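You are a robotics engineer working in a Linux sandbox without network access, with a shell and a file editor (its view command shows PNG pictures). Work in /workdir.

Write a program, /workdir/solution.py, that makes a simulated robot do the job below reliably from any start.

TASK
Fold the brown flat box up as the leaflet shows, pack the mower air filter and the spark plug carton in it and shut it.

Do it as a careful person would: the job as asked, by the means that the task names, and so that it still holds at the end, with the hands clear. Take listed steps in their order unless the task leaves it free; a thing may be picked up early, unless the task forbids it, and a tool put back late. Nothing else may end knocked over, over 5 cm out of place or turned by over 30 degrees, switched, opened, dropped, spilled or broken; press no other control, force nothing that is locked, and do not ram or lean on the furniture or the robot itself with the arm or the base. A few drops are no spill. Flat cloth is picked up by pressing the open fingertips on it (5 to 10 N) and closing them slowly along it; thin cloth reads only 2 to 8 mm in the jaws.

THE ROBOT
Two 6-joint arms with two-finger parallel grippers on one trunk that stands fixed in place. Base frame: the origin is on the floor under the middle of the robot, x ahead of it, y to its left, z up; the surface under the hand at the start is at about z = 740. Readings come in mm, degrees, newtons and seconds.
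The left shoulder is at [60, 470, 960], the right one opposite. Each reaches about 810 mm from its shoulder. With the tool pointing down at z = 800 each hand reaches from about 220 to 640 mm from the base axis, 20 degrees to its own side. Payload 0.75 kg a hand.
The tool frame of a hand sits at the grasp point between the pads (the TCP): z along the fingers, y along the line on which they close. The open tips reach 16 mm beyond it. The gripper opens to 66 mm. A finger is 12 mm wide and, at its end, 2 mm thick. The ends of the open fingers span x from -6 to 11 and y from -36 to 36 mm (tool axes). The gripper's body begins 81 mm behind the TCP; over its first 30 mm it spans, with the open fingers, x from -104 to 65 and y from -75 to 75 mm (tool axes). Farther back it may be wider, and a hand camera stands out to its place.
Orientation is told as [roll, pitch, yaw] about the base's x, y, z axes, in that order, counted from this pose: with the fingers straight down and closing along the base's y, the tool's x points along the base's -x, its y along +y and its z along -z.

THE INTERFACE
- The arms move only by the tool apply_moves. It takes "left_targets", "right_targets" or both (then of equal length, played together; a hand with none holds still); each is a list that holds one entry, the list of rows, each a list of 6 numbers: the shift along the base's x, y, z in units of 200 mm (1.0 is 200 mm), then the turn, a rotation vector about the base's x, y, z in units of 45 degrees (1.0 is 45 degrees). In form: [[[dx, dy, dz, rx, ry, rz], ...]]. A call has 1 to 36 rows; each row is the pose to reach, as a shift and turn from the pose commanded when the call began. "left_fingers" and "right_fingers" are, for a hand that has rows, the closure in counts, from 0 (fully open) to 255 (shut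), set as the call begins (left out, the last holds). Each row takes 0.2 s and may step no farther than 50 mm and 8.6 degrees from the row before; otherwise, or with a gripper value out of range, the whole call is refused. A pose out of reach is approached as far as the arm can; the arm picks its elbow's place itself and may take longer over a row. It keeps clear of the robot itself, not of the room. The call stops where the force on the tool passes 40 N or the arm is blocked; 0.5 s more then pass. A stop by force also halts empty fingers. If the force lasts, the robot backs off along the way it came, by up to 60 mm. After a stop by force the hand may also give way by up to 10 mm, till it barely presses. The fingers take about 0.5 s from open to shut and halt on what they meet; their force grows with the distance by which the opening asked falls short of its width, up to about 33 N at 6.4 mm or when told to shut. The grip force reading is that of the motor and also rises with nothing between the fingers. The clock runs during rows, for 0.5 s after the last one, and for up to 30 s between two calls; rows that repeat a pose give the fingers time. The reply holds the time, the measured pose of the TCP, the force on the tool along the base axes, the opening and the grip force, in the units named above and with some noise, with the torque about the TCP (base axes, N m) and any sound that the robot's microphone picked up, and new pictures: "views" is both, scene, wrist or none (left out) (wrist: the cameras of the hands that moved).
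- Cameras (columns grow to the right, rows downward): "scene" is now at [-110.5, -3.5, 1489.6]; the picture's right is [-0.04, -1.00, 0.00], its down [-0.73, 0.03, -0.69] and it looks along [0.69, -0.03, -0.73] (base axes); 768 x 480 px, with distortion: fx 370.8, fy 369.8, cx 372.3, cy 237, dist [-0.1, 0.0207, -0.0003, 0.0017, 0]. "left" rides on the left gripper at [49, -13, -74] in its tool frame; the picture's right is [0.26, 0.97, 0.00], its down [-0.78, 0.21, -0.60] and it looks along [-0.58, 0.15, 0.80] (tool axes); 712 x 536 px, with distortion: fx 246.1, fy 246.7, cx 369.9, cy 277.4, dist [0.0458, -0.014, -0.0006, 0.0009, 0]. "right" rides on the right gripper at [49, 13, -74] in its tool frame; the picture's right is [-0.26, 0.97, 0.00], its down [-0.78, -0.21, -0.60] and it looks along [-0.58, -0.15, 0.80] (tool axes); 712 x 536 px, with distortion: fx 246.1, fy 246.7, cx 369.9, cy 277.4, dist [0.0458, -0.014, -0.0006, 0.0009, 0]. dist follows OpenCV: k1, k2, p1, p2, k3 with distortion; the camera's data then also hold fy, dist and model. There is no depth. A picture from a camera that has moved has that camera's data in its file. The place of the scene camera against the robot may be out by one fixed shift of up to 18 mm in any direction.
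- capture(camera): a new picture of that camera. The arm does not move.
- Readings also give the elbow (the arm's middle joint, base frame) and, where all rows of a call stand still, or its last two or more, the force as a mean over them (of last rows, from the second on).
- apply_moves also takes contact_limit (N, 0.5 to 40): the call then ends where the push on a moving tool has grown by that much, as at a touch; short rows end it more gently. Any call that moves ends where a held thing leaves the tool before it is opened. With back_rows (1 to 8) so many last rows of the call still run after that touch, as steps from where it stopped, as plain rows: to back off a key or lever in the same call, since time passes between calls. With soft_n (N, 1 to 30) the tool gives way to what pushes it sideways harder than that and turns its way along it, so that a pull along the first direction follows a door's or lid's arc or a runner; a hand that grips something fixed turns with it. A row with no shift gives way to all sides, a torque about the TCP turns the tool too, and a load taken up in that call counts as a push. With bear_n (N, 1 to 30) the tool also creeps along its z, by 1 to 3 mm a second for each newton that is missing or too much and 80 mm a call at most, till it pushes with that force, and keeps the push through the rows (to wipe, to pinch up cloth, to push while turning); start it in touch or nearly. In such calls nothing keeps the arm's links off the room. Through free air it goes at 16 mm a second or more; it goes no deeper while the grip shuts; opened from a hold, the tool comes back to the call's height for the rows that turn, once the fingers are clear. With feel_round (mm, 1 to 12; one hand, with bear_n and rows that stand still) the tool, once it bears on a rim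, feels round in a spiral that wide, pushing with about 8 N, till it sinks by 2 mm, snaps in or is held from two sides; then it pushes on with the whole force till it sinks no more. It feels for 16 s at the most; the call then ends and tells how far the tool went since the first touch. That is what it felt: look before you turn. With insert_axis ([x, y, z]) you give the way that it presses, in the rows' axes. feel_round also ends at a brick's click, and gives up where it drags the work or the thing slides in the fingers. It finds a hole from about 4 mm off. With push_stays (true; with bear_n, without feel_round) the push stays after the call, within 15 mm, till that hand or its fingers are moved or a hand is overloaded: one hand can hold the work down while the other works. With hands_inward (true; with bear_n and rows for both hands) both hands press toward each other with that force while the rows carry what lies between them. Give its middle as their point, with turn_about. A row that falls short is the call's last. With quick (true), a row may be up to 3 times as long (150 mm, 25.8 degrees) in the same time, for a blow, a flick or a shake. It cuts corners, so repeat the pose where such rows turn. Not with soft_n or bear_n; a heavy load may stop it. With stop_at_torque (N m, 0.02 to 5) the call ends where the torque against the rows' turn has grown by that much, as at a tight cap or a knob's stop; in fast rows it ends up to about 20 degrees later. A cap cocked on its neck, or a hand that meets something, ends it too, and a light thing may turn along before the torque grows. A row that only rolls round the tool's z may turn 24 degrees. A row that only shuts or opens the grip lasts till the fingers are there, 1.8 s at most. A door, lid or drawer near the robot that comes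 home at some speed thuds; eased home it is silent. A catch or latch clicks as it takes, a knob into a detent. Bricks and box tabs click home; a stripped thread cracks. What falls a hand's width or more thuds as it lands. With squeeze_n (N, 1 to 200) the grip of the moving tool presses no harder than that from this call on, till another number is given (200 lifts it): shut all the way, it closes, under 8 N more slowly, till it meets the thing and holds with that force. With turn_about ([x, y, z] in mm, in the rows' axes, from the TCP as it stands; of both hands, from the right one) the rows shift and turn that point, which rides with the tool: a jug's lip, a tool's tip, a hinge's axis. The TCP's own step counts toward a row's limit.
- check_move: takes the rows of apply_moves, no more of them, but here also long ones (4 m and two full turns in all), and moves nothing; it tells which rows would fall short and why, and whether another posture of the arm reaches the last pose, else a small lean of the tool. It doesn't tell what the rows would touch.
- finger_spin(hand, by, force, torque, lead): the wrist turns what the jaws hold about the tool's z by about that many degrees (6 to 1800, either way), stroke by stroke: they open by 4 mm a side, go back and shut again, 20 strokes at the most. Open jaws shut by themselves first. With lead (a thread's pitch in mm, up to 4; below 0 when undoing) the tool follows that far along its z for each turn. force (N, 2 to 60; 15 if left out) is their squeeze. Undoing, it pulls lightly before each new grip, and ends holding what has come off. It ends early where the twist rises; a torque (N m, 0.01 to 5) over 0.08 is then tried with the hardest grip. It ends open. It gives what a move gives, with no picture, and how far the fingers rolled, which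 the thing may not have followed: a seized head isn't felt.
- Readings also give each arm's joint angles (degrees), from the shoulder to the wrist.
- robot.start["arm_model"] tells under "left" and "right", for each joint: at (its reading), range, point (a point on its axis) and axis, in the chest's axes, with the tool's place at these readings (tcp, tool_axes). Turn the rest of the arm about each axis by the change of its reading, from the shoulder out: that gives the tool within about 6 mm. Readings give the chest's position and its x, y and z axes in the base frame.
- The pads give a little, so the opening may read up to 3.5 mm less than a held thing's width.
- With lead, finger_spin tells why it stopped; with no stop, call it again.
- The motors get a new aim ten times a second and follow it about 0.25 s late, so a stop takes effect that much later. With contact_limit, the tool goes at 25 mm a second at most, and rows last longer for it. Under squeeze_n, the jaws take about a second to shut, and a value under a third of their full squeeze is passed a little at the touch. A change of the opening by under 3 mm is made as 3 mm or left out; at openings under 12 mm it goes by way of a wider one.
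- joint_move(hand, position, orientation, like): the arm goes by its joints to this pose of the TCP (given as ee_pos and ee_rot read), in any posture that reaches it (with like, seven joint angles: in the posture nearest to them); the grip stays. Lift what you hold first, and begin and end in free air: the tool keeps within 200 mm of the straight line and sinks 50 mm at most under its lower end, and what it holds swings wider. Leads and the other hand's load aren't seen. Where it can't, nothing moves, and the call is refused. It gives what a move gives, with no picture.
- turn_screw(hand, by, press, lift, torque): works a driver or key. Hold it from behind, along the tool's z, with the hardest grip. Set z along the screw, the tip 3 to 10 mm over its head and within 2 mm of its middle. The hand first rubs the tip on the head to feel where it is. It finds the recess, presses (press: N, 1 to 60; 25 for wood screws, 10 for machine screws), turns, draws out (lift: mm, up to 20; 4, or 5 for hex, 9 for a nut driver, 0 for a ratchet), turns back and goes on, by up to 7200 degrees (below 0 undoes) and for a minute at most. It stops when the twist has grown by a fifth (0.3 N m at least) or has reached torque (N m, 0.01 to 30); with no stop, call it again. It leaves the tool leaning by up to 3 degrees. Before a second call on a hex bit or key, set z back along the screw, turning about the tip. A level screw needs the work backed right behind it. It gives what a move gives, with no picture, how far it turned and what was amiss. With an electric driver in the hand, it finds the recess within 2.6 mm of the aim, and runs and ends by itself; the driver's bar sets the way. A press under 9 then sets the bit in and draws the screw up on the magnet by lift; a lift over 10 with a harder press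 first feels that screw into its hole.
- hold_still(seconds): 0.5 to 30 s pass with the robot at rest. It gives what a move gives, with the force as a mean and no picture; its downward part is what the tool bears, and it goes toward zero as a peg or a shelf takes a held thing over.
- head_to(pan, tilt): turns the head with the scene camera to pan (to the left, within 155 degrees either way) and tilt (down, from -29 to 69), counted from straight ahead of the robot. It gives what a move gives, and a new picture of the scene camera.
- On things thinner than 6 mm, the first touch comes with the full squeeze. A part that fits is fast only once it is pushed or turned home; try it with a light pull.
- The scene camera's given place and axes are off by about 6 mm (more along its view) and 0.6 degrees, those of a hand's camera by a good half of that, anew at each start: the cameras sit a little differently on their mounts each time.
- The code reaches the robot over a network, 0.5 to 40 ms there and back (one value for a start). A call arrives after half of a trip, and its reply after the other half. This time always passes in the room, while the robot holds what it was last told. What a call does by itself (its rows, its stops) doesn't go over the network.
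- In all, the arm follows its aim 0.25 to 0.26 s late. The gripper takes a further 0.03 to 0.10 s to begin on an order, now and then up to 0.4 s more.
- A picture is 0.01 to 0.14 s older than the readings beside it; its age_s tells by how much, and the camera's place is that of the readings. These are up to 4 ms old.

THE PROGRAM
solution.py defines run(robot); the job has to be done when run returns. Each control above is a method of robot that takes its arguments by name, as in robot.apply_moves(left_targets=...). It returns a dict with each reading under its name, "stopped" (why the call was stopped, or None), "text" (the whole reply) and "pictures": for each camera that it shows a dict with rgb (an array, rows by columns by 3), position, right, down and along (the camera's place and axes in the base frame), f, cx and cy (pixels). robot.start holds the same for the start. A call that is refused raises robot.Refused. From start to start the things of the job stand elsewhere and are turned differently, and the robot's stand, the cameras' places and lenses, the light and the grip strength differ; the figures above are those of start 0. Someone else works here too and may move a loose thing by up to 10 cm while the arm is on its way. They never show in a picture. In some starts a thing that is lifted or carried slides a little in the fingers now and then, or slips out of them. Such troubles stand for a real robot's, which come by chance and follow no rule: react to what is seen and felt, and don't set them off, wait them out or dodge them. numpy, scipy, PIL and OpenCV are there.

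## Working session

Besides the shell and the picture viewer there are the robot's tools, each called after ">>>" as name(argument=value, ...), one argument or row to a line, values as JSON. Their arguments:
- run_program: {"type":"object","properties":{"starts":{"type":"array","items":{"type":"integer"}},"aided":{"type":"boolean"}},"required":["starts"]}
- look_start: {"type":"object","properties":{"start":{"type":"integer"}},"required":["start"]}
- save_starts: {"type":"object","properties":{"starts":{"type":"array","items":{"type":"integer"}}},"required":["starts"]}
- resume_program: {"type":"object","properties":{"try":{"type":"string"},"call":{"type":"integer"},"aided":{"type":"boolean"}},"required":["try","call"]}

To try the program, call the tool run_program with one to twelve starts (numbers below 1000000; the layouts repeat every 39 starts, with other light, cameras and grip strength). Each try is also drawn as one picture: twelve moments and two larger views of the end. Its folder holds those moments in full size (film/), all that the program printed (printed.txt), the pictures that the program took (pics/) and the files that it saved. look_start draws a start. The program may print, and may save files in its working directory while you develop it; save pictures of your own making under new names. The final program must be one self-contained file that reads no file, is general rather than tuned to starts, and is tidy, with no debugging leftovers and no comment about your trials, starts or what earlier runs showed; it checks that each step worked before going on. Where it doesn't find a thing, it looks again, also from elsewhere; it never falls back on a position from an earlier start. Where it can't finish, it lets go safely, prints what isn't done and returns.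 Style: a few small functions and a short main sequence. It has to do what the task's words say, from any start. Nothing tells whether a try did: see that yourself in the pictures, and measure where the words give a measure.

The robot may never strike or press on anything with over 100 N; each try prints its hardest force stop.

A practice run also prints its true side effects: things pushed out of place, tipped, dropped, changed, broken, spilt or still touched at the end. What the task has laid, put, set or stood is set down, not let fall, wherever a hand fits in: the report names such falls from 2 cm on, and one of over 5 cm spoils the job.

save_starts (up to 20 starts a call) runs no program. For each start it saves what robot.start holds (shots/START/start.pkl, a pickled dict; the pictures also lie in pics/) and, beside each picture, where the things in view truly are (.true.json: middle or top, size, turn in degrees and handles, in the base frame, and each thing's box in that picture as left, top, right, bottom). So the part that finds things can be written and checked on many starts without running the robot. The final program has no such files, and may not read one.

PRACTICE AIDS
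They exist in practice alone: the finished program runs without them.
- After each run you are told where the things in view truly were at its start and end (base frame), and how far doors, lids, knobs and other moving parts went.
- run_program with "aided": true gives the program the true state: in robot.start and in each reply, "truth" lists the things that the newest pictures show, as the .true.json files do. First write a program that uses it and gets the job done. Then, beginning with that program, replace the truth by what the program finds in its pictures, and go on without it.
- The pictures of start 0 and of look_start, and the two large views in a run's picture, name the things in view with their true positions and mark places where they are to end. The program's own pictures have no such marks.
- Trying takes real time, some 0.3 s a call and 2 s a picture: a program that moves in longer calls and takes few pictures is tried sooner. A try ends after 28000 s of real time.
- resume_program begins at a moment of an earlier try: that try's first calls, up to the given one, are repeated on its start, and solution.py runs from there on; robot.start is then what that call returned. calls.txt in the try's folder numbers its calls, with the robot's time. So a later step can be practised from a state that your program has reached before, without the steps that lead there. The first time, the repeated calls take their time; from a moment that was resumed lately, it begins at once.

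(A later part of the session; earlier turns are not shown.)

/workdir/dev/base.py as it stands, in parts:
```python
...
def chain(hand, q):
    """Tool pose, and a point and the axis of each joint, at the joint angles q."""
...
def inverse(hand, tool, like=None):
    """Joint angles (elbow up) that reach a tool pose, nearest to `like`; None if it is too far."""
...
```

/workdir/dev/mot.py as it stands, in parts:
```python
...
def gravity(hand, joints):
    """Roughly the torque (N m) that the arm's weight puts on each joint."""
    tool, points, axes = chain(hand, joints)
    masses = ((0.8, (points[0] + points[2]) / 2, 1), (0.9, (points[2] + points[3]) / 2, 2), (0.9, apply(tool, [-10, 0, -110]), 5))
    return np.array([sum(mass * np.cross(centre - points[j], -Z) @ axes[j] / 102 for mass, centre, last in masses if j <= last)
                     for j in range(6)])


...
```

View /workdir/start0/pics/000_scene.png

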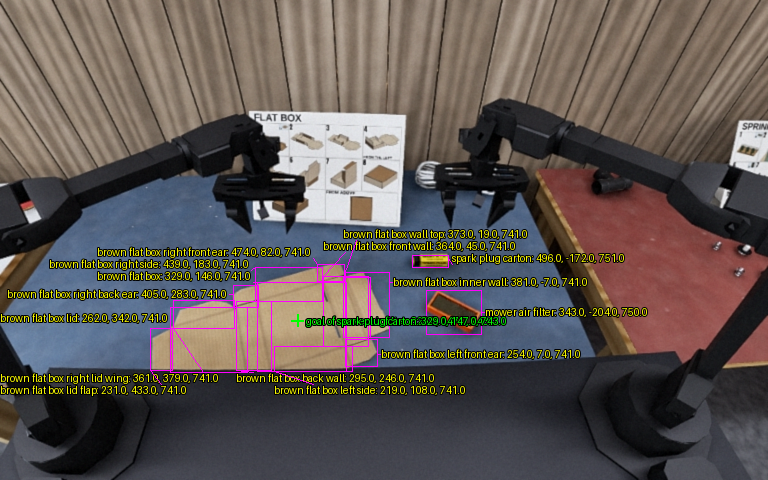

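```bash
cd /workdir; cat dev/e8.py dev/e9.py dev/e12.py dev/t12.py dev/v.py dev/dbg.py dev/dry.py; ls tmp | head -50; cat shots/4/pics/000_scene.true.json | head -c 3500
```

```text
def main(rig):
    load_state(rig,'/workdir/runs/013_start4/state_a.pkl')
    arm=rig.arms['left']
    def at(tilt,w,z,x=78):
        F=tool_frame([sind(tilt),0,-cosd(tilt)],X)
        return rig.belief.box()@placed(F,tip(w,-1),[x,0,z])
    def up(phi):
        rig.move('left',at(0,66,80),fingers=66)
        relook(rig,'left',{'side+':(phi,10)})
    up(9)
    for stage in (0,1):
        B=rig.belief.box()
        rig.move('left',at(-1,66,8,77),settle=1)
        raw(rig,'left',[I4]*8,bear_n=20,push_stays=True)
        phi=rig.belief['side+'];w=14.5+49.2*cosd(phi)
        raw(rig,'left',[pose(position=-B[:3,0]*(66-w)/2*k) for k in(.3,.6,1,1,1,1)],bear_n=20,push_stays=True,fingers=0,squeeze_n=11)
        peek(rig,'left')
        for k in range(3):
            p=apply(arm.tool(),tip(arm.opening,-1))
            raw(rig,'left',[about(p,-B[:3,1],a) for a in np.linspace(0,15,5)[1:]],bear_n=20,push_stays=True)
            peek(rig,'left')
        raw(rig,'left',[pose(position=B[:3,:3]@[-2*k,0,30*k]) for k in (.3,1,2)],fingers=66)
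        up(30+40*stage)
    rig.robot.hold_still(seconds=10)
    peek(rig,'scene','10s')
    save_state(rig,'a')
def main(rig):
    load_state(rig,'/workdir/runs/015_start4/state_a.pkl')
    arm=rig.arms['left']
    rig.belief.expect('box',[286,70,14.5],[5,5,1])
    relook(rig,'left',{'side+':(31,2)})
    B=rig.belief.box()
    def at(psi,s):
        d=np.array([cosd(psi),0,sind(psi)])
        return B@placed(tool_frame(-d*cosd(8)-Y*sind(8),np.cross(Y,d)),tip(),np.array([91.5,0,1.5])+d*s)
    rig.move('left',at(52,62),fingers=48)
    rig.move('left',at(50,23),settle=1)
    rig.move('left',at(50,23),fingers=0,squeeze_n=200,free=False)
    peek(rig,'left','gripped')
    now=50
    for top,hold,back in ((90,0,47),(90,20,50),(120,0,65),(140,0,80),(140,20,80)):
        rig.move('left',*[at(a,22) for a in np.linspace(now,top,8)[1:]],free=False,fingers=0,speed=10)
        note('torque',tq(rig,'left'),rig.reply['left_grasp_force'])
        if hold: rig.robot.hold_still(seconds=hold)
        peek(rig,'left','top')
        rig.move('left',*[at(a,22) for a in np.linspace(top,back,8)[1:]],free=False,speed=10)
        rig.move('left',at(back,23),fingers=40,free=False)
        peek(rig,'left','rest')
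        rig.move('left',at(back,23),fingers=0,free=False)
        now=back
    rig.move('left',at(back,23),fingers=40,free=False)
    rig.move('left',at(back,90))
    rig.robot.hold_still(seconds=30)
    peek(rig,'scene','30s')
    save_state(rig,'a')
def main(rig):
    load_state(rig,'/workdir/runs/008_start4/state_cal.pkl')
    D=[]
    for hand,p,pt in (('left',[440,420,740],[0,0,-1]),('left',[470,60,743],[.3,-.3,-1]),('right',[440,-380,740],[.2,0.2,-1])):
        arm=rig.arms[hand];F=tool_frame(pt,Y)
        def rec(tag):
            D.append((hand,tag,arm.aim.copy(),arm.joints.copy(),np.r_[rig.reply[hand+'_contact_force'],rig.reply[hand+'_torque']],arm.way.copy(),arm.wanted.copy()))
        def go(d,r=(0,0,0)):
            N=pose(from_rotvec(r)@A0[:3,:3],A0[:3,3]+d);R=arm.aim
            row=[*(N[:3,3]-R[:3,3])/200,*rotvec(N[:3,:3]@R[:3,:3].T)/45]
            rig.reply=rig.robot.apply_moves(**{hand+'_targets':[[[v*k for v in row] for k in (.3,.6,1,1,1)]]});arm.aim=N;arm.read(rig.reply);rec(str(rig.reply['stopped']))
        rig.move(hand,placed(F,tip(),np.array(p)+Z*80),fingers=0);rec('free')
        rig.move(hand,placed(F,tip(),np.array(p)+Z*8));rec('free')
        A0=arm.aim
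        for d in ([0,0,-10],[0,0,-17],[0,0,-24],[6,0,-24],[-6,0,-24],[0,6,-24],[0,-6,-24],[0,0,-24],[0,0,-15],[0,0,-6],[0,0,10],[0,0,40]): go(np.array(d))
        arm.wanted=arm.joints
        rig.move(hand,placed(F,tip(),np.array(p)+Z*120));rec('free')
    pickle.dump((D,{h:a.lag for h,a in rig.arms.items()}),open('ident.pkl','wb'))
import os
os.environ['PARTS']='base vis mot cal h1'
from dbg import *
np.set_printoptions(precision=2)
D,lag=pickle.load(open('runs/021_start4/ident.pkl','rb'))
for h in lag: print(h,lag[h])
for hand in SIDE:
    R=[]
    for h,tag,aim,q,w,way,wanted in D:
        if h!=hand: continue
        tool,pts,ax=chain(h,q)
        tau=np.cross(ax,(tool[:3,3]-pts)/1000)@w[:3]+ax@w[3:]
        R.append((inverse(h,aim,q)-q,tau,gravity(h,q),tag))
    dq,tau,g=[np.array([r[i] for r in R]) for i in range(3)]
    grp=np.arange(len(R))//15
    for j in range(6):
        A=np.c_[tau[:,j],np.eye(grp.max()+1)[grp]]
        c=np.linalg.lstsq(A,dq[:,j],rcond=None)[0]
        print(hand,j+1,'deg/Nm',c,'res',np.std(A@c-dq[:,j]).round(3),'range',np.ptp(dq[:,j]).round(2),'g',g[[3,-3],j])
    print([r[3][:12] for r in R if r[3] not in('None','free')])
# v.py [run] idx...  : pictures of LOG entries with belief overlay (prefix r = raw)
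from dbg import *
import glob
a=sys.argv[1:]
run=sorted(glob.glob('runs/*'))[-1]
if a[0].startswith('runs'): run=a.pop(0)
L=pickle.load(open(run+'/log.pkl','rb'))
ims=[]
for k in a:
    e=L[int(k.lstrip('r'))];b=Belief();b.x,b.cov=e['after'];o=e['reply'];c=e['camera'];v=View(o['pictures'][c])
    C=inv(b.box())@b.camera(c,v,o);sc=2 if c=='scene' else 1
    im=cv2.resize(np.clip(v.rgb[...,::-1],0,255).astype(np.uint8),None,fx=sc,fy=sc,interpolation=cv2.INTER_CUBIC) if k[0]=='r' else overlay(v,C,b.folds(),sc)
    if c=='scene':
        u,w=(v.pixels(apply(inv(C),[0,50,30]))*sc).astype(int);u=np.clip(u-356,0,im.shape[1]-712);w=np.clip(w-300,0,im.shape[0]-536);im=im[w:w+536,u:u+712].copy()
    cv2.putText(im,k,(5,25),0,0.8,(0,0,255),2);ims.append(im)
sheet(ims,cols=int(os.environ.get('C',min(len(ims),3))),sc=float(os.environ.get('S',0.75 if len(ims)>2 else 1)))
import sys,pickle,os
HERE=os.path.dirname(os.path.abspath(__file__))
for f in os.environ.get('PARTS','base vis').split(): exec(open(f'{HERE}/{f}.py').read())
np.set_printoptions(precision=1,suppress=True,linewidth=200)
TN={'right side':'side+','left side':'side-','front wall':'front','wall top':'rim','inner wall':'inner','back wall':'back','lid':'lid','lid flap':'flap',
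 'right front ear':'front ear+','left front ear':'front ear-','right back ear':'back ear+','left back ear':'back ear-','right lid wing':'wing+','left lid wing':'wing-'}
def true_state(things):
    folds={};A=[];B=[];box=None
    for t in things:
        n=t['name']
        if n=='brown flat box': box=t
        if n[15:] in TN: folds[TN[n[15:]]]=t['now']
    if box is None: return None,folds
    F=panel_frames(folds)
    piv={'side+':(91.5,0),'side-':(-91.5,0),'front':(0,-81.5),'back':(0,81.6),'lid':(0,130.6),'rim':(0,-130.5),'front ear+':(116.7,-78.2),'front ear-':(-116.7,-78.2),'back ear+':(116.7,78.3),'back ear-':(-116.7,78.3),'wing+':(87,207.3),'wing-':(-87,207.3),'flap':(0,283.6),'inner':(0,-137.3)}
    A=[np.array([0,0.])];B=[box['centre'][:2]]
    for t in things:
        k=TN.get(t['name'][15:])
        if k:
            p=PANELS[k][0];ok=True
            while p not in(None,'bottom'):
                ok&=p in folds;p=PANELS[p][0]
            if ok: A.append(apply(F[k],[*piv[k],1.5])[:2]);B.append(t['pivot'][:2])
    A=np.array(A);B=np.array(B);a=A-A.mean(0);b=B-B.mean(0)
    y=np.degrees(np.arctan2((a[:,0]*b[:,1]-a[:,1]*b[:,0]).sum(),(a*b).sum())) if len(A)>2 else box['yaw']
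    R=turn(Z,y)
    return pose(R,[*(B.mean(0)-R[:2,:2]@A.mean(0)),TABLE]),folds
def overlay(view,camera,folds,scale=1,fit=None):
    im=np.clip(view.rgb[...,::-1],0,255).astype(np.uint8).copy()
    im=cv2.resize(im,None,fx=scale,fy=scale)
    o,flat,n,behind,_=visible_edges(view,camera,folds)
    px=view.pixels(apply(inv(camera),place_edges(o,flat,folds)))
    for p,b in zip(px,behind): cv2.circle(im,tuple(int(v) for v in ((p+0.5)*scale-0.5)*16),16,(0,0,255) if b<0 else (0,160,0),-1,cv2.LINE_AA,4)
    return im
def sheet(ims,cols=2,name='tmp/v.png',sc=1):
    h=max(i.shape[0] for i in ims);w=max(i.shape[1] for i in ims)
    ims=[cv2.copyMakeBorder(i,0,h-i.shape[0],0,w-i.shape[1],0) for i in ims]
    while len(ims)%cols: ims.append(ims[0]*0)
    a=np.vstack([np.hstack(ims[i:i+cols]) for i in range(0,len(ims),cols)])
    cv2.imwrite(name,cv2.resize(a,None,fx=sc,fy=sc,interpolation=cv2.INTER_AREA))
# dry run of solution.py against an ideal kinematic robot (no pictures): finds exceptions and reach trouble
import sys,os,numpy as np,pickle
os.chdir('/workdir/tmp');src=open('/workdir/solution.py').read();exec(src)
class Fake:
    class Refused(Exception): pass
    def __init__(s): s.start=pickle.load(open('/workdir/shots/4/start.pkl','rb'))
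    def __getattr__(s,k): return lambda *a,**kw: {**s.start,'stopped':None,'text':'','truth':[]}
def play(self,courses,fingers=None,free=True,**o):
    for h,c in courses.items():
        self.arms[h].rows(c);self.arms[h].joints=c[-1]
        if fingers and h in fingers: self.arms[h].opening=fingers[h]
    return True
Rig.play=play;Rig.look=lambda *a,**k:100
def raw(rig,hand,motions,fingers=None,**o):
    a=rig.arms[hand];c=a.solve([m@a.tool() for m in motions])
    if c is None: raise Trouble('raw')
    a.joints=a.wanted=c[-1]
def peek(*a,**k): return {'truth':[]}
def probe(*a): return ''
def note(*a):
    if 'Traceback' in str(a[0]): print(*a)
run(Fake());print('dry ok')
a.png
b.png
log.pkl
log.txt
sheet0.png
sheet1.png
sheet2.png
sheet3.png
sheet4.png
state_a.pkl
v.png
{"time_s": 0.0, "things": [{"name": "brown flat box", "centre": [303.0, 89.0, 741.0], "size": [183.0, 163.0, 3.0], "yaw": 20.0, "tilt": 0, "foot_top_z": [740.0, 743.0], "box": [277, 276, 373, 355]}, {"name": "mower air filter", "centre": [387.0, -162.0, 750.0], "size": [110.0, 52.0, 20.0], "yaw": -9.0, "tilt": 0, "foot_top_z": [740.0, 760.0], "box": [422, 263, 449, 311]}, {"name": "brown flat box inside", "top": [302.0, 91.0, 743.0], "size": [156.0, 126.0], "yaw": 20.0}, {"name": "spark plug carton", "centre": [323.0, -303.0, 751.0], "size": [88.0, 22.0, 22.0], "yaw": -81.0, "tilt": 0, "foot_top_z": [740.0, 762.0], "box": [482, 301, 525, 320]}, {"name": "brown flat box right side", "centre": [412.0, 129.0, 741.0], "moves": "turns", "axis": [0.35, -0.94, 0.0], "pivot": [389.0, 121.0, 741.0], "now": 0.0, "shut_open": [90.0, 0.0], "box": [275, 260, 345, 294]}, {"name": "brown flat box front wall", "centre": [340.0, -11.0, 741.0], "moves": "turns", "axis": [-0.94, -0.35, 0.0], "pivot": [331.0, 13.0, 741.0],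 "now": -0.0, "shut_open": [90.0, 0.0], "box": [346, 269, 396, 345]}, {"name": "brown flat box wall top", "centre": [349.0, -37.0, 741.0], "moves": "turns", "axis": [-0.94, -0.35, 0.0], "pivot": [348.0, -33.0, 741.0], "now": -0.0, "shut_open": [90.0, 0.0], "box": [367, 270, 398, 336]}, {"name": "brown flat box right front ear", "centre": [449.0, 28.0, 741.0], "handles": [[453.0, 6.0, 741.0]], "moves": "turns", "axis": [-0.94, -0.35, 0.0], "pivot": [440.0, 56.0, 741.0], "now": -0.0, "shut_open": [90.0, 0.0], "box": [340, 257, 369, 275]}, {"name": "brown flat box back wall", "centre": [266.0, 189.0, 741.0], "moves": "turns", "axis": [0.94, 0.35, 0.0], "pivot": [275.0, 166.0, 741.0], "now": -0.0, "shut_open": [90.0, 0.0], "box": [255, 295, 291, 354]}, {"name": "brown flat box inner wall", "centre": [359.0, -62.0, 741.0], "handles": [[364.0, -78.0, 741.0]], "moves": "turns", "axis": [-0.94, -0.35, 0.0], "pivot": [351.0, -40.0, 741.0], "now": -0.0, "shut_open": [90.0, 0.0], "box": [370, 267, 418, 335]}, {"name": "brown flat box left side", "centre": [194.0, 49.0, 741.0], "moves": "turns", "axis": [-0.35, 0.94, 0.0], "pivot": [217.0, 58.0, 741.0], "now": 0.0, "shut_open": [90.0, 0.0], "box": [339, 345, 376, 356]}, {"name": "brown flat box right back ear", "centre": [375.0, 228.0, 741.0], "handles": [[364.0, 247.0, 741.0]], "moves": "turns", "axis": [0.94, 0.35, 0.0], "pivot": [386.0, 203.0, 741.0], "now": 0.0, "shut_open": [90.0, 0.0], "box": [251, 278, 278, 300]}, {"name": "brown flat box left front ear", "centre": [231.0, -52.0, 741.0], "handles": [[248.0, -70.0, 741.0]], "moves": "turns", "axis": [-0.94, -0.35, 0.0], "pivot": [220.0, -25.0, 741.0], "now": -0.0, "shut_open": [90.0, 0.0], "box": [372, 337, 406, 356]}, {"name": "leaflet", "centre": [635.0, 157.0, 873.0], "size":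 [420.0, 193.0, 265.0], "yaw": -86.0, "tilt": 0, "foot_top_z": [740.0, 1005.0], "box": [207, 111, 389, 239]}, {"name": "brown flat box lid", "centre": [231.0, 284.0, 741.0], "moves": "turns", "axis": [0.94, 0.35, 0.0], "pivot": [258.0, 212.0, 741.0], "now": -0.0, "shut_open": [90.0, 0.0], "box": [185, 301, 266, 354]}, {"name": "brown flat box right lid wing", "centre": [330.0, 323.0, 741.0], "handles": [[339.0, 339.0, 741.0]], "moves": "turns", "axis": [0.35, -0.94, 0.0], "pivot": [313.0, 314.0, 741.0], "now": 0.0, "shut_open": [90.0, 0.0], "box": [189, 293, 253, 321]}]}
```

```bash
cd /workdir; cat dev/e5.py dev/e6.py dev/e7.py; cut -c1-220 runs/010_start4/log.txt | tail -30; cut -c1-220 runs/013_start4/log.txt | tail -20
```

```text
def main(rig):
    load_state(rig,'/workdir/runs/008_start4/state_cal.pkl')
    B=rig.belief.box()
    H=tool_frame([0,1,-1.3],-X)
    rig.move('right',B@placed(H,tip(),[20,-40,60]),fingers=0)
    rig.move('right',B@placed(H,tip(),[20,-40,8]),settle=1)
    rig.move('right',B@placed(H,tip(),[20,-40,-5]),speed=5,free=False)
    F=tool_frame([-sind(15),0,-cosd(15)],X);t=tip(66,1)
    def at(x,z): return B@placed(F,t,[x,40,z])
    rig.move('left',at(150,60))
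    rig.move('left',at(148,5),settle=1)
    rig.move('left',at(148,-1.5),speed=3,free=False)
    rig.move('left',at(138,-1.5),speed=3,free=False)
    peek(rig,'left','touch')
    def arc(a0,a1,r=46): return [at(91.5+r*cosd(a),r*sind(a)) for a in np.linspace(a0,a1,5)]
    rig.move('left',*arc(0,15),speed=3,free=False)
    peek(rig,'left','15')
    rig.move('left',*arc(15,30),speed=3,free=False)
    peek(rig,'scene','30')
    rig.move('left',at(150,28),speed=3,free=False)
    peek(rig,'scene','released')
    rig.robot.hold_still(seconds=10)
    peek(rig,'scene','10s')
    save_state(rig,'a')
def main(rig):
    load_state(rig,'/workdir/runs/008_start4/state_cal.pkl')
    B=rig.belief.box()
    def at(tilt,w,z,x=80):
        F=tool_frame([sind(tilt),0,-cosd(tilt)],X)
        return B@placed(F,tip(w,-1),[x,0,z])
    rig.move('left',at(-4,66,60),fingers=66)
    rig.move('left',at(-4,66,9),settle=1)
    rig.move('left',at(-4,66,-4),speed=3,free=False)
    peek(rig,'left','touch')
    rig.move('left',at(-4,66,-4),speed=3,free=False,fingers=0,squeeze_n=7)
    note(rig.reply['left_grasp_force'])
    w=rig.arms['left'].opening
    peek(rig,'left','squeezed')
    for a in (5,15,30,45):
        rig.move('left',at(a,w,-4,x=80+(66-w)/2),speed=4,free=False)
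        note(rig.reply['left_grasp_force'], apply(inv(B)@rig.arms['left'].tool(),[tip(rig.arms['left'].opening,s) for s in(-1,1)]).ravel())
        peek(rig,'left',str(a))
    rig.move('left',at(45,w,-4,x=80+(66-w)/2),fingers=66,free=False)
    rig.move('left',shifted(at(45,w,-4,x=80+(66-w)/2),B[:3,:3]@[-30,0,50]),free=False)
    peek(rig,'left','released')
    rig.robot.hold_still(seconds=10)
    peek(rig,'scene','10s')
    save_state(rig,'a')
def main(rig):
    load_state(rig,'/workdir/runs/008_start4/state_cal.pkl')
    B=rig.belief.box()
    def at(tilt,w,z,x=78):
        F=tool_frame([sind(tilt),0,-cosd(tilt)],X)
        return B@placed(F,tip(w,-1),[x,0,z])
    rig.move('left',at(-3.8,66,60),fingers=66)
    rig.move('left',at(-3.8,66,8),settle=1)
    raw(rig,'left',[I4]*8,bear_n=4,push_stays=True)
    raw(rig,'left',[I4]*6,bear_n=4,push_stays=True,fingers=59,squeeze_n=13)
    raw(rig,'left',[I4]*6,bear_n=25,push_stays=True)
    raw(rig,'left',[I4]*6,bear_n=25,push_stays=True,fingers=0,squeeze_n=13)
    arm=rig.arms['left'];p=apply(arm.tool(),tip(arm.opening,-1))
    raw(rig,'left',[about(p,-B[:3,1],a) for a in np.linspace(0,48,13)[1:]],bear_n=25,push_stays=True)
    peek(rig,'left')
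    raw(rig,'left',[pose(position=B[:3,:3]@[-2*k,0,30*k]) for k in (.3,1,2)],fingers=66)
    peek(rig,'left','released')
    rig.robot.hold_still(seconds=10)
    peek(rig,'scene','10s')
    save_state(rig,'a')
left goal [112.9  -3.8  57.7] err [-1.3  0.3  1.3] F [-6.9  5.8  0.7] w 66.1 dq [ 0.  -0.3  0.3  0.3 -0.  -0.2] way ++-++- t 55.8
left goal [112.9  -3.8   6.7] err [ 0.5 -0.  -1.3] F [ 4.6 -4.2 -2.7] w 66.1 dq [-0.   0.1  0.  -0.1 -0.3  0.1] way .-.... t 61.1
left goal [112.9  -3.8  -6.3] err [ 1.5 -0.4  9.6] F [-10.6  10.9  17.5] w 65.0 dq [-0.  -1.1 -0.  -0.3  0.9  0.8] way .+..-. t 62.9
PEEK 0 touch 62.9 [303.0, 89.0, 741.0] 20 t0 
left goal [112.9  -3.8  -6.3] err [ 6.  -1.9  9. ] F [-1.8  6.4 16. ] w 45.5 dq [-0.3 -0.9 -0.3 -0.5  0.2 -0.1] way .+..-. t 68.6
8.6
PEEK 1 squeezed 68.6 [306.0, 89.0, 741.0] 20 t0 
left goal [112.9  -3.8  -2. ] err [ 5.8 -2.   8.6] F [ 5.6 -1.8  7.3] w 45.5 dq [-0.4 -0.8 -0.3 -0.3  0.2 -0.4] way +-+--+ t 70.5
8.6 [ 96.2  -2.1   4.3 141.5  -2.2   8.8]
PEEK 2 5 70.5 [306.0, 89.0, 741.0] 20 t0 side+=9
left goal [112.2  -3.8   1.9] err [ 0.6 -3.7  7.3] F [ 2.9 -3.8 -0.2] w 30.4 dq [ 0.1 -0.8  0.  -0.3 -0.2  0.4] way +-+--+ t 73.0
0.0 [ 98.3  -4.1   5.1 127.6  -3.9  13.2]
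PEEK 3 15 73.0 [306.0, 88.0, 742.0] 20 t0 
left goal [110.   -3.8   7.4] err [-1.1  1.6 -2.2] F [-0.9  2.6  3.1] w 0.2 dq [0.1 0.2 0.1 0.  0.2 0. ] way +++-++ t 75.5
0.0 [108.8   1.7   5.2 109.    1.7   5.3]
PEEK 4 30 75.5 [308.0, 88.0, 741.0] 20 t0 
left goal [106.3  -3.8  12.1] err [-0.9 -0.7 -0.8] F [ 0.4 -1.9  1.9] w 0.2 dq [ 0.2  0.1  0.1 -0.4 -0.1  0.3] way +++-++ t 78.1
0.1 [105.4  -0.8  11.2 105.5  -0.8  11.4]
PEEK 5 45 78.1 [308.0, 88.0, 742.0] 20 t0 
left goal [106.3  -3.8  12.1] err [10.6 -1.9 14.8] F [ 3.4  5.2 20.6] w 62.8 dq [-0.6 -1.1 -0.  -2.2  1.2  0. ] way +++-++ t 79.4
left goal [76.3 -3.8 62.1] err [-0.6  0.4 -3.6] F [ 2.3 -5.3 -4.1] w 66.1 dq [ 0.1  0.5  0.1 -0.3 -0.2  0.3] way +-+++- t 81.3
PEEK 6 released 81.3 [290.0, 85.0, 742.0] 18 t0 
PEEK 7 10s 81.3 [290.0, 85.0, 742.0] 18 t0 
STATE a calls 23 clock 81.3
left goal [110.9  -3.8  57.8] err [-1.8  0.3  0.9] F [-6.8  5.8  0.7] w 66.1 dq [ 0.2 -0.3  0.4  0.  -0.2  0.4] way ++-++- t 55.8
left goal [110.9  -3.8   5.8] err [ 0.3 -0.6  0.5] F [ 1.2 -2.  -2.8] w 66.1 dq [ 0.   0.1 -0.3 -0.   0.2  0. ] way .--.+. t 60.2
raw left None tips [82.7 -7.5  4.4] [148.6  -7.2   1.3] z [ -2.7  -1.8 -57.2] w 65.9 0.2 F [-0.3  2.1  8.2] t 62.4
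raw left None tips [87.7 -7.6  4.3] [146.5  -7.6   1.5] z [ -2.7  -1.9 -57.2] w 58.9 0.7 F [-2.   7.4  6.7] t 64.3
raw left None tips [88.3 -8.   4. ] [146.9  -7.6   1.3] z [ -2.6  -2.  -57.2] w 58.7 0.0 F [-6.3 18.  30. ] t 66.0
raw left None tips [ 91. -11.   4.] [143.3 -11.2   1.7] z [ -2.6  -2.6 -57.2] w 52.4 10.8 F [-5.5 12.7 23. ] t 72.5
raw left None tips [101.2 -22.4   4.6] [115.6 -22.9  18.5] z [ 39.8  -3.1 -41.1] w 20.0 0.0 F [-4.7  3.7 20.1] t 75.4
PEEK 0  75.4 [315.0, 81.0, 742.0] 19 t0 side+=9
raw left None tips [81.9 -6.5 11.3] [129.4 -10.   56.3] z [ 39.4  -0.  -41.6] w 65.5 0.1 F [ 1.1 -6.1 -3.9] t 76.5
PEEK 1 released 76.5 [298.0, 86.0, 742.0] 19 t0 side+=9
PEEK 2 10s 76.5 [298.0, 86.0, 742.0] 19 t0 side+=9
STATE a calls 15 clock 76.5
```

```bash
cd /workdir; cut -c1-220 runs/015_start4/log.txt | tail -40; cat runs/021_start4/calls.txt | tail -5 | cut -c1-300; ls runs/021_start4
```

```text
left goal [111.   -3.8  80. ] err [-0.   0.4  8.6] F [-7.   5.5  0.1] w 65.5 dq [-0.2 -1.1  0.2  0.6  0.4  0. ] way -+-++- t 90.2
LOOK 0 left 77 (333, 0.16102469258175844) [296.7  80.9  18.3] side+=10 | TRUE [298.0, 86.0, 742.0] 19 t0 side+=9
left goal [110.   -3.8   7.4] err [-0.8  0.1 -0.5] F [-4.7  4.5 -0.1] w 65.5 dq [ 0.1  0.1 -0.1 -0.   0.2 -0. ] way -.-.+. t 94.2
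raw left None tips [78.6 -4.5  3.9] [144.7  -5.3   3.2] z [ -0.6  -1.1 -57.3] w 66.1 1.4 F [-6.1 11.  20.6] t 96.3
raw left None tips [80.1 -6.7  3.9] [141.8  -7.3   3. ] z [ -0.8  -1.4 -57.3] w 61.7 8.6 F [-1.5  4.9 20.3] t 103.3
PEEK 1  103.3 [302.0, 82.0, 741.0] 19 t0 side+=9
raw left None tips [82.3 -9.7  4.2] [139.5 -10.2  18.8] z [ 14.1  -1.3 -55.5] w 59.0 8.9 F [-0.9  2.3 22. ] t 105.2
PEEK 2  105.2 [304.0, 80.0, 741.0] 19 t0 side+=28
raw left None tips [ 88.8 -13.1   4.6] [133.8 -13.2  29.7] z [ 27.9  -1.5 -50. ] w 51.5 6.5 F [ 3.4 -2.  16.4] t 107.0
PEEK 3  107.0 [304.0, 77.0, 741.0] 18 t0 side+=41
raw left None tips [ 95.4 -16.9   4.8] [128.5 -16.6  36.4] z [ 39.6  -1.3 -41.4] w 45.7 9.0 F [-1.7  5.4 23.8] t 108.5
PEEK 4  108.5 [305.0, 76.0, 741.0] 17 t0 side+=52
raw left None tips [77.1 -1.6 15.9] [125.7  -4.7  60.3] z [ 38.7   1.2 -42.2] w 65.9 0.1 F [ 2.1 -7.6 -3.7] t 109.6
left goal [111.   -3.8  80. ] err [-1.1 -0.9 10.3] F [-6.7  6.3  0.3] w 65.9 dq [ 0.1 -1.  -0.3  0.   1.1  0.8] way -+-++- t 112.5
LOOK 5 left 77 (333, 0.18196202099655892) [291.9  77.1  16.1] side+=23 | TRUE [293.0, 82.0, 741.0] 17 t0 side+=21
left goal [110.   -3.8   7.4] err [ 0.3 -0.1  0.4] F [-4.1  4.3  2.5] w 65.9 dq [-0.2 -0.1  0.2  0.4 -0.3 -0.5] way ++---- t 115.5
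raw left None tips [79.  -3.7  4. ] [145.1  -4.6   3.2] z [ -0.8  -1.2 -57.3] w 66.1 0.9 F [-4.8 11.7 21.8] t 117.7
raw left None tips [81.1 -6.3  4. ] [138.4  -7.2   3.3] z [ -0.7  -1.4 -57.3] w 57.4 8.9 F [-0.5  3.1 21.6] t 124.2
PEEK 6  124.2 [298.0, 77.0, 741.0] 17 t0 side+=21
raw left None tips [82.6 -8.3  4.3] [135.6  -9.2  17.5] z [ 13.8  -1.1 -55.6] w 54.7 8.8 F [-0.6  1.6 21.4] t 125.5
PEEK 7  125.5 [300.0, 76.0, 741.0] 17 t0 side+=41
raw left None tips [ 90.5 -12.3   4.9] [129.9 -13.   27. ] z [ 27.9  -1.6 -50. ] w 45.2 4.7 F [ 4.7 -2.6 11.6] t 127.3
PEEK 8  127.3 [299.0, 73.0, 741.0] 16 t0 side+=54
raw left None tips [ 93.9 -17.    5.2] [124.3 -17.4  34.3] z [ 39.7  -1.4 -41.3] w 42.1 8.9 F [-2.9  6.7 23.8] t 128.9
PEEK 9  128.9 [299.0, 70.0, 741.0] 15 t0 side+=66
raw left None tips [76.9 -2.1 14.7] [125.6  -5.7  59.3] z [ 38.7   1.4 -42.2] w 66.1 0.0 F [ 1.9 -6.  -4.6] t 130.0
left goal [111.   -3.8  80. ] err [ 0.2  1.5 10.3] F [-6.   6.4 -0.2] w 66.1 dq [-0.1 -1.4  0.4  0.1  0.6  0.5] way -+-++- t 132.9
LOOK 10 left 41 (343, 0.9341796544946169) [299.6  74.9  14.1] side+=63 | TRUE [287.0, 75.0, 742.0] 15 t0 side+=31
PEEK 11 10s 132.9 [287.0, 75.0, 742.0] 15 t0 side+=31
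STATE a calls 33 clock 132.9
63 120.8 s apply_moves
64 122.3 s apply_moves
65 123.8 s apply_moves
66 125.3 s apply_moves
67 127.2 s apply_moves
calls.txt
film
film.png
ident.pkl
log.pkl
log.txt
printed.txt
solution.py
```

```bash
cd /workdir; for r in 009 011 012; do echo == $r; cut -c1-200 runs/${r}_start4/log.txt | tail -22; done; cat dev/e4.py dev/e3.py | head -60
```

```text
== 009
right goal [ 20.  -37.   62.3] err [-0.  -0.2 -1. ] F [-4.2 -6.1  1.9] w 0.0 dq [-0.1  0.2 -0.1  0.2  0.2  0.1] way ++-++- t 57.4
right goal [ 20.  -37.   10.3] err [-0.7 -0.3 -0.1] F [-4.4 -5.9  2.5] w 0.0 dq [ 0.1 -0.1  0.1 -0.3  0.1  0.5] way .+-.-+ t 60.2
right goal [ 20.  -37.   -2.7] err [ 3.3  3.2 11.2] F [-4.5 -8.8 10.8] w 0.0 dq [ 0.1 -0.9 -0.3 -0.1  0.2  0.6] way .+-+-- t 61.8
left goal [118.1  36.2  68.5] err [-1.5  0.2 -0.4] F [-7.4  3.7 -0.1] w 66.1 dq [ 0.1 -0.   0.2  0.1 -0.   0.1] way ++-++- t 65.9
left goal [116.1  36.2  13.5] err [-0.6 -0.5  0.3] F [ 1.2 -0.6  2.4] w 66.1 dq [ 0.1 -0.1  0.  -0.  -0.  -0.2] way .+...- t 68.7
left goal [116.1  36.2   7. ] err [-0.5  0.3  3.3] F [-2.1  2.6 10. ] w 65.5 dq [ 0.  -0.4  0.1 -0.   0.4 -0. ] way .+.+-- t 70.0
left goal [106.1  36.2   7. ] err [8.3 0.2 2.9] F [11.3 -1.2  2.9] w 66.1 dq [-0.8 -0.2 -0.4 -0.1 -0.2 -0.1] way +-++-+ t 71.5
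PEEK 0 touch 71.5 [305.0, 95.0, 741.0] 21 t0 
left goal [104.1  36.2  20.4] err [ 3.8  4.8 -7.4] F [ 6.2 -0.6 -5.5] w 66.1 dq [-0.6  1.  -0.2 -0.4  0.1  0.2] way +-+.++ t 73.3
PEEK 1 15 73.3 [303.0, 95.0, 741.0] 22 t0 side+=3
left goal [99.5 36.2 31.5] err [-0.1  1.7 -5.4] F [ 6.5 -5.3 -4.3] w 66.1 dq [-0.   0.7 -0.2 -0.2  0.   0.2] way +-+.++ t 75.0
PEEK 2 30 75.0 [303.0, 95.0, 741.0] 22 t0 
left goal [118.1  36.2  36.5] err [-0.7 -0.2 -0.3] F [-7.   5.   0.8] w 66.1 dq [ 0.1  0.   0.1 -0.1 -0.1  0.3] way -+--+- t 77.1
PEEK 3 released 77.1 [303.0, 95.0, 741.0] 22 t0 
PEEK 4 10s 77.1 [303.0, 95.0, 741.0] 22 t0 
STATE a calls 18 clock 77.1
== 011
right_grasp_force: 0.1
right_joint angles: [14.1, -12.0, 0.0, 114.3, 1.1, 75.4, 14.1]
right_elbow: [55.9, -470.9, 1266.0]
left joints allow a turn about the tool's z of: [150.0, -200.0]
chest position: [-0.2, -0.0, 960.2]
chest axes: [[1.0, 0.0, 0.0002], [0.0, 1.0, 0.0], [-0.0002, 0.0, 1.0]]
head pan, tilt: [3.0, 54.0]
raw left None tips [86.9 -5.2  3.9] [141.3  -4.7   2. ] z [ -2.   -1.2 -57.3] w 54.5 3.5 F [ 1.8 -1.1 12.3] t 68.3
PEEK 0 squeezed 68.3 [306.0, 87.0, 741.0] 20 t0 
raw left None tips [90.1 -7.1  4.2] [132.5  -7.3   9.8] z [  7.5  -0.7 -56.8] w 42.8 0.5 F [-0.2 -2.6  9.5] t 70.4
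PEEK 1  70.4 [309.0, 87.0, 741.0] 20 t0 side+=1
raw left None tips [99.  -9.3  4.5] [119.8  -9.5  10.9] z [ 17.   -1.  -54.7] w 21.8 0.0 F [-0.9 -3.8  3.5] t 71.9
PEEK 2  71.9 [318.0, 86.0, 741.0] 21 t0 side+=1
raw left None tips [114.  -12.9   4. ] [114.  -12.9   4. ] z [ 25.9  -1.4 -51.1] w 0.0 0.1 F [-1.4  1.2 11.8] t 73.5
PEEK 3  73.5 [329.0, 85.0, 741.0] 21 t0 side+=1
raw left None tips [115.6 -14.8   4.1] [115.6 -14.8   4.1] z [ 34.2  -1.5 -45.9] w 0.0 0.0 F [-2.2  0.9 15.2] t 75.0
PEEK 4  75.0 [331.0, 84.0, 741.0] 21 t0 side+=1
raw left None tips [115.7 -14.8   4.8] [163.2 -15.3  44. ] z [ 36.5  -1.6 -44.2] w 61.6 0.0 F [ 9.7  8.1 29.8] t 80.9
raw left None tips [48.  -4.2 13.4] [101.3  -6.6  52.4] z [ 33.9   1.3 -46.2] w 66.1 0.2 F [ 1.1 -7.6 -3.6] t 82.0
PEEK 5 released 82.0 [289.0, 79.0, 742.0] 18 t0 side+=1
PEEK 6 10s 82.0 [289.0, 79.0, 742.0] 18 t0 side+=1
STATE a calls 20 clock 82.0
== 012
left goal [110.9  -3.8  58.2] err [-1.3  0.2  1.1] F [-6.8  5.8  0.7] w 66.1 dq [ 0.1 -0.2  0.1  0.   0.1  0.3] way ++-++- t 55.8
left goal [110.9  -3.8   6.2] err [ 0.1 -0.3  0.3] F [-4.9  4.6  0. ] w 66.1 dq [-0.1  0.1 -0.3  0.2  0.3 -0.1] way ..-.+. t 60.4
raw left None tips [80.  -3.   4.6] [145.4  -2.4   1.2] z [ -3.   -0.6 -57.2] w 65.5 0.1 F [-3.   7.  10.9] t 62.5
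raw left None tips [85.4 -3.5  4. ] [144.4  -3.1   1.3] z [ -2.6  -0.8 -57.2] w 59.0 0.0 F [-1.1  5.5  8.4] t 64.5
raw left None tips [86.3 -5.8  4. ] [146.1  -6.1   1.5] z [ -2.4  -1.5 -57.2] w 59.9 2.0 F [-3.3 12.5 30.3] t 66.2
raw left None tips [87.5 -8.2  4.1] [142.5  -8.6   2. ] z [ -2.2  -1.9 -57.2] w 55.1 11.1 F [-1.7  7.4 23.4] t 72.7
PEEK 0 squeezed 72.7 [308.0, 86.0, 741.0] 20 t0 
raw left None tips [88.2 -9.7  4.2] [142.3 -10.3  11.3] z [  7.4  -1.5 -56.8] w 54.5 11.8 F [-1.4  4.8 27. ] t 74.7
PEEK 1  74.7 [309.0, 85.0, 741.0] 20 t0 side+=11
raw left None tips [ 88.7 -11.    4.3] [140.1 -11.7  20.2] z [ 16.9  -1.6 -54.7] w 53.8 11.1 F [-1.2  5.3 27.9] t 76.8
PEEK 2  76.8 [309.0, 84.0, 741.0] 20 t0 side+=22
raw left None tips [ 98.9 -17.3   4.6] [117.  -17.6  13.8] z [ 25.9  -2.1 -51.1] w 20.3 0.0 F [-5.3  4.6 19.1] t 78.7
PEEK 3  78.7 [318.0, 81.0, 741.0] 20 t0 side+=6
raw left None tips [ 99.3 -17.    4.7] [154.2 -17.6  34.6] z [ 27.4  -2.6 -50.3] w 62.6 0.1 F [ 8.   0.3 27.7] t 80.2
raw left None tips [60.2 -4.4 20.6] [119.6  -6.3  49.5] z [ 25.1   0.7 -51.5] w 66.1 0.0 F [ 2.7 -7.4 -3.3] t 81.3
PEEK 4 released 81.3 [296.0, 83.0, 742.0] 19 t0 side+=6
PEEK 5 10s 81.3 [296.0, 83.0, 742.0] 19 t0 side+=6
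STATE a calls 21 clock 81.3
def main(rig):
    survey(rig)
    save_state(rig,'cal')
    # gripper portraits
    T=tool_frame(unit([0.2,-1,-0.3]),X,[400,40,880])
    rig.move('left',T,fingers=30,settle=1)
    look=tool_frame(-Z,Y,[330,10,960])@pose(turn(Z,-60))
    rig.move('right',shifted(look,[0,-120,0]),settle=1)
    for a in (0,-45,-90,-135):
        rig.move('left',T@pose(turn(Z,a)),settle=1)
        peek(rig,'right')
def run(robot):
    cmd={h:read_pose(robot.start,h) for h in SIDE}
    q={h:read_joints(robot.start,h) for h in SIDE}
    def go(h,T,hold=2,tag='',step=35,**kw):
        P=line(cmd[h],T,step);P+=[T]*hold
        rows=[list(np.r_[(p[:3,3]-cmd[h][:3,3])/200,rotvec(p[:3,:3]@cmd[h][:3,:3].T)/45]) for p in P]
        q0=inverse(h,T,q[h])
        o=robot.apply_moves(**{h+'_targets':[rows]},**kw)
        cmd[h]=T;q[h]=q0
        keep(tag,o,hand=h,T=T)
        M=read_pose(o,h)
        log(tag,o['clock'],T[:3,3],'dq',read_joints(o,h)-q0,'dp',M[:3,3]-T[:3,3],rotvec(M[:3,:3]@T[:3,:3].T),'F',np.array(o.get(h+'_mean force',o[h+'_contact_force'])),o['stopped'] or '')
        return o
    h='left'
    p=np.array([400,180,850.])
    go(h,pose(TOOL_DOWN,p),hold=0,left_fingers=255)
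    go(h,pose(TOOL_DOWN,p),hold=0,tag='same')
    go(h,pose(TOOL_DOWN,p),hold=10,tag='same')
    for ax in (2,0):
        for d in (-3,-3,-3,3,3,3,3,3):
            p[ax]+=d;go(h,pose(TOOL_DOWN,p),hold=0,tag=f'{ax} {d}')
    for d in (-20,-20,20,20):
        p[1]+=d;go(h,pose(TOOL_DOWN,p),hold=0,tag=f'1 {d}')
    for d in (-20,-20,20,20):
        p[1]+=d;go(h,pose(TOOL_DOWN,p),hold=0,step=2,tag=f'1 slow {d}')
    p[2]=775;go(h,pose(TOOL_DOWN,p),tag='down')
    for k in range(9):
        p[2]-=4;go(h,pose(TOOL_DOWN,p),tag='down',views='wrist' if k in(0,8) else 'none')
    p[2]=800;go(h,pose(TOOL_DOWN,p),tag='up')
    p[2]=730;o=go(h,pose(TOOL_DOWN,p),tag='limit',contact_limit=5,step=5);log(o['text'][:700])
    for k in range(2): go(h,pose(TOOL_DOWN,p),tag='same')
    dump()
```

```bash
cd /workdir; cat > dev/t13.py <<'E'
import os
os.environ['PARTS']='base vis mot cal h1'
from dbg import *
np.set_printoptions(precision=2)
D,lag=pickle.load(open('runs/021_start4/ident.pkl','rb'))
for i,(h,tag,aim,q,w,way,wanted) in enumerate(D):
    if i%15>5: continue
    tool,pts,ax=chain(h,q)
    tau=np.cross(ax,(tool[:3,3]-pts)/1000)@w[:3]+ax@w[3:]
    print(h[0],tag[:5],'dq',inverse(h,aim,q)-q,'tau',tau,'g',gravity(h,q)[1:5].round(1),'F',w[:3].round())
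E
python3 dev/t13.py
```

```text
l free dq [-0.18  0.16 -1.2  -0.06 -0.17 -0.26] tau [0.28 0.38 2.25 0.13 1.45 0.02] g [6.5 3.1 0.  0.1] F [-6. -0.  2.]
l free dq [-0.09  0.23 -0.61 -0.03  0.28  0.03] tau [ 0.03 -0.53 -0.38 -0.    0.09 -0.02] g [6.8 2.6 0.  0.1] F [ 1. -0.  2.]
l None dq [-0.08  0.68 -0.63 -0.   -0.05  0.02] tau [-0.13 -5.21 -1.36 -0.03  1.03  0.02] g [6.8 2.5 0.  0.1] F [-3.  1. 16.]
l None dq [-0.    1.73 -0.73 -0.11 -0.89  0.16] tau [ 0.26 -9.41 -0.28  0.1   3.1  -0.02] g [6.8 2.5 0.  0.1] F [-11.   1.  33.]
l stopp dq [ 0.05  2.85 -0.81  0.36 -2.07 -0.06] tau [-0.34 -1.2  -0.97 -0.14 -0.16 -0.02] g [6.8 2.5 0.  0.1] F [1. 1. 3.]
l None dq [-0.05  3.47 -1.31  0.34 -1.59 -0.14] tau [-0.07  0.42  1.93 -0.07  0.88 -0.02] g [6.9 2.6 0.  0.1] F [-5.  1.  1.]
l free dq [ 0.22  1.1   0.81  0.8  -2.39 -0.59] tau [-0.51  0.38  2.33 -0.1   1.4   0.03] g [8.8 3.9 0.1 0.3] F [-6.  6.  1.]
l free dq [ 0.21  1.75  0.23  0.91 -1.83 -0.69] tau [-0.24 -1.59 -1.31 -0.06 -0.34 -0.01] g [9.  3.5 0.  0.4] F [ 2. -1.  2.]
l None dq [ 0.21  1.94 -0.02  0.94 -1.91 -0.75] tau [-0.1  -0.75 -0.08 -0.07  0.23 -0.05] g [9.  3.5 0.  0.4] F [-0.  1.  2.]
l None dq [ 0.21  2.58 -0.15  0.98 -2.28 -0.77] tau [-0.68 -5.18 -0.79 -0.13  0.82 -0.03] g [9.1 3.5 0.  0.4] F [-4.  6. 12.]
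l None dq [ 0.2   3.45 -0.34  1.02 -2.82 -0.8 ] tau [-0.18 -8.93  0.25 -0.01  2.35 -0.02] g [9.1 3.5 0.  0.4] F [-14.  13.  24.]
l stopp dq [-0.27  3.85 -1.14  1.27 -2.68 -1.02] tau [-0.33 -2.18  0.01 -0.03  0.42 -0.  ] g [9.1 3.5 0.  0.4] F [-3.  4.  5.]
r free dq [-0.45 -0.92 -0.62  0.54  0.14 -0.1 ] tau [ 0.24 -0.04  1.08 -0.03  0.75 -0.02] g [ 6.1  3.1 -0.1  0.2] F [-3. -0.  2.]
r free dq [-0.54 -0.77 -0.13  0.37  0.05 -0.4 ] tau [ 0.3  -1.35 -0.93  0.11 -0.03 -0.01] g [ 6.4  2.5 -0.1  0.2] F [1. 1. 3.]
r None dq [-0.37 -0.1  -0.2   0.4  -0.5  -0.25] tau [-0.22 -5.79 -0.5   0.01  1.   -0.01] g [ 6.4  2.4 -0.1  0.2] F [-7. -2. 19.]
r stopp dq [-0.32  1.2  -0.43  0.51 -1.29 -0.42] tau [-0.1  -0.16  0.39  0.05  0.22  0.08] g [ 6.4  2.4 -0.1  0.2] F [-1. -0.  1.]
r None dq [-0.17  2.28 -0.62  0.87 -1.82 -0.6 ] tau [-0.21 -3.78  1.24 -0.15  1.36 -0.02] g [ 6.4  2.4 -0.1  0.2] F [-9. -3. 15.]
r None dq [-0.29  2.7  -1.53  0.8  -1.82 -0.57] tau [ 0.32 -3.4   5.02 -0.28  3.01  0.04] g [ 6.5  2.4 -0.1  0.2] F [-20.  -4.  19.]
```

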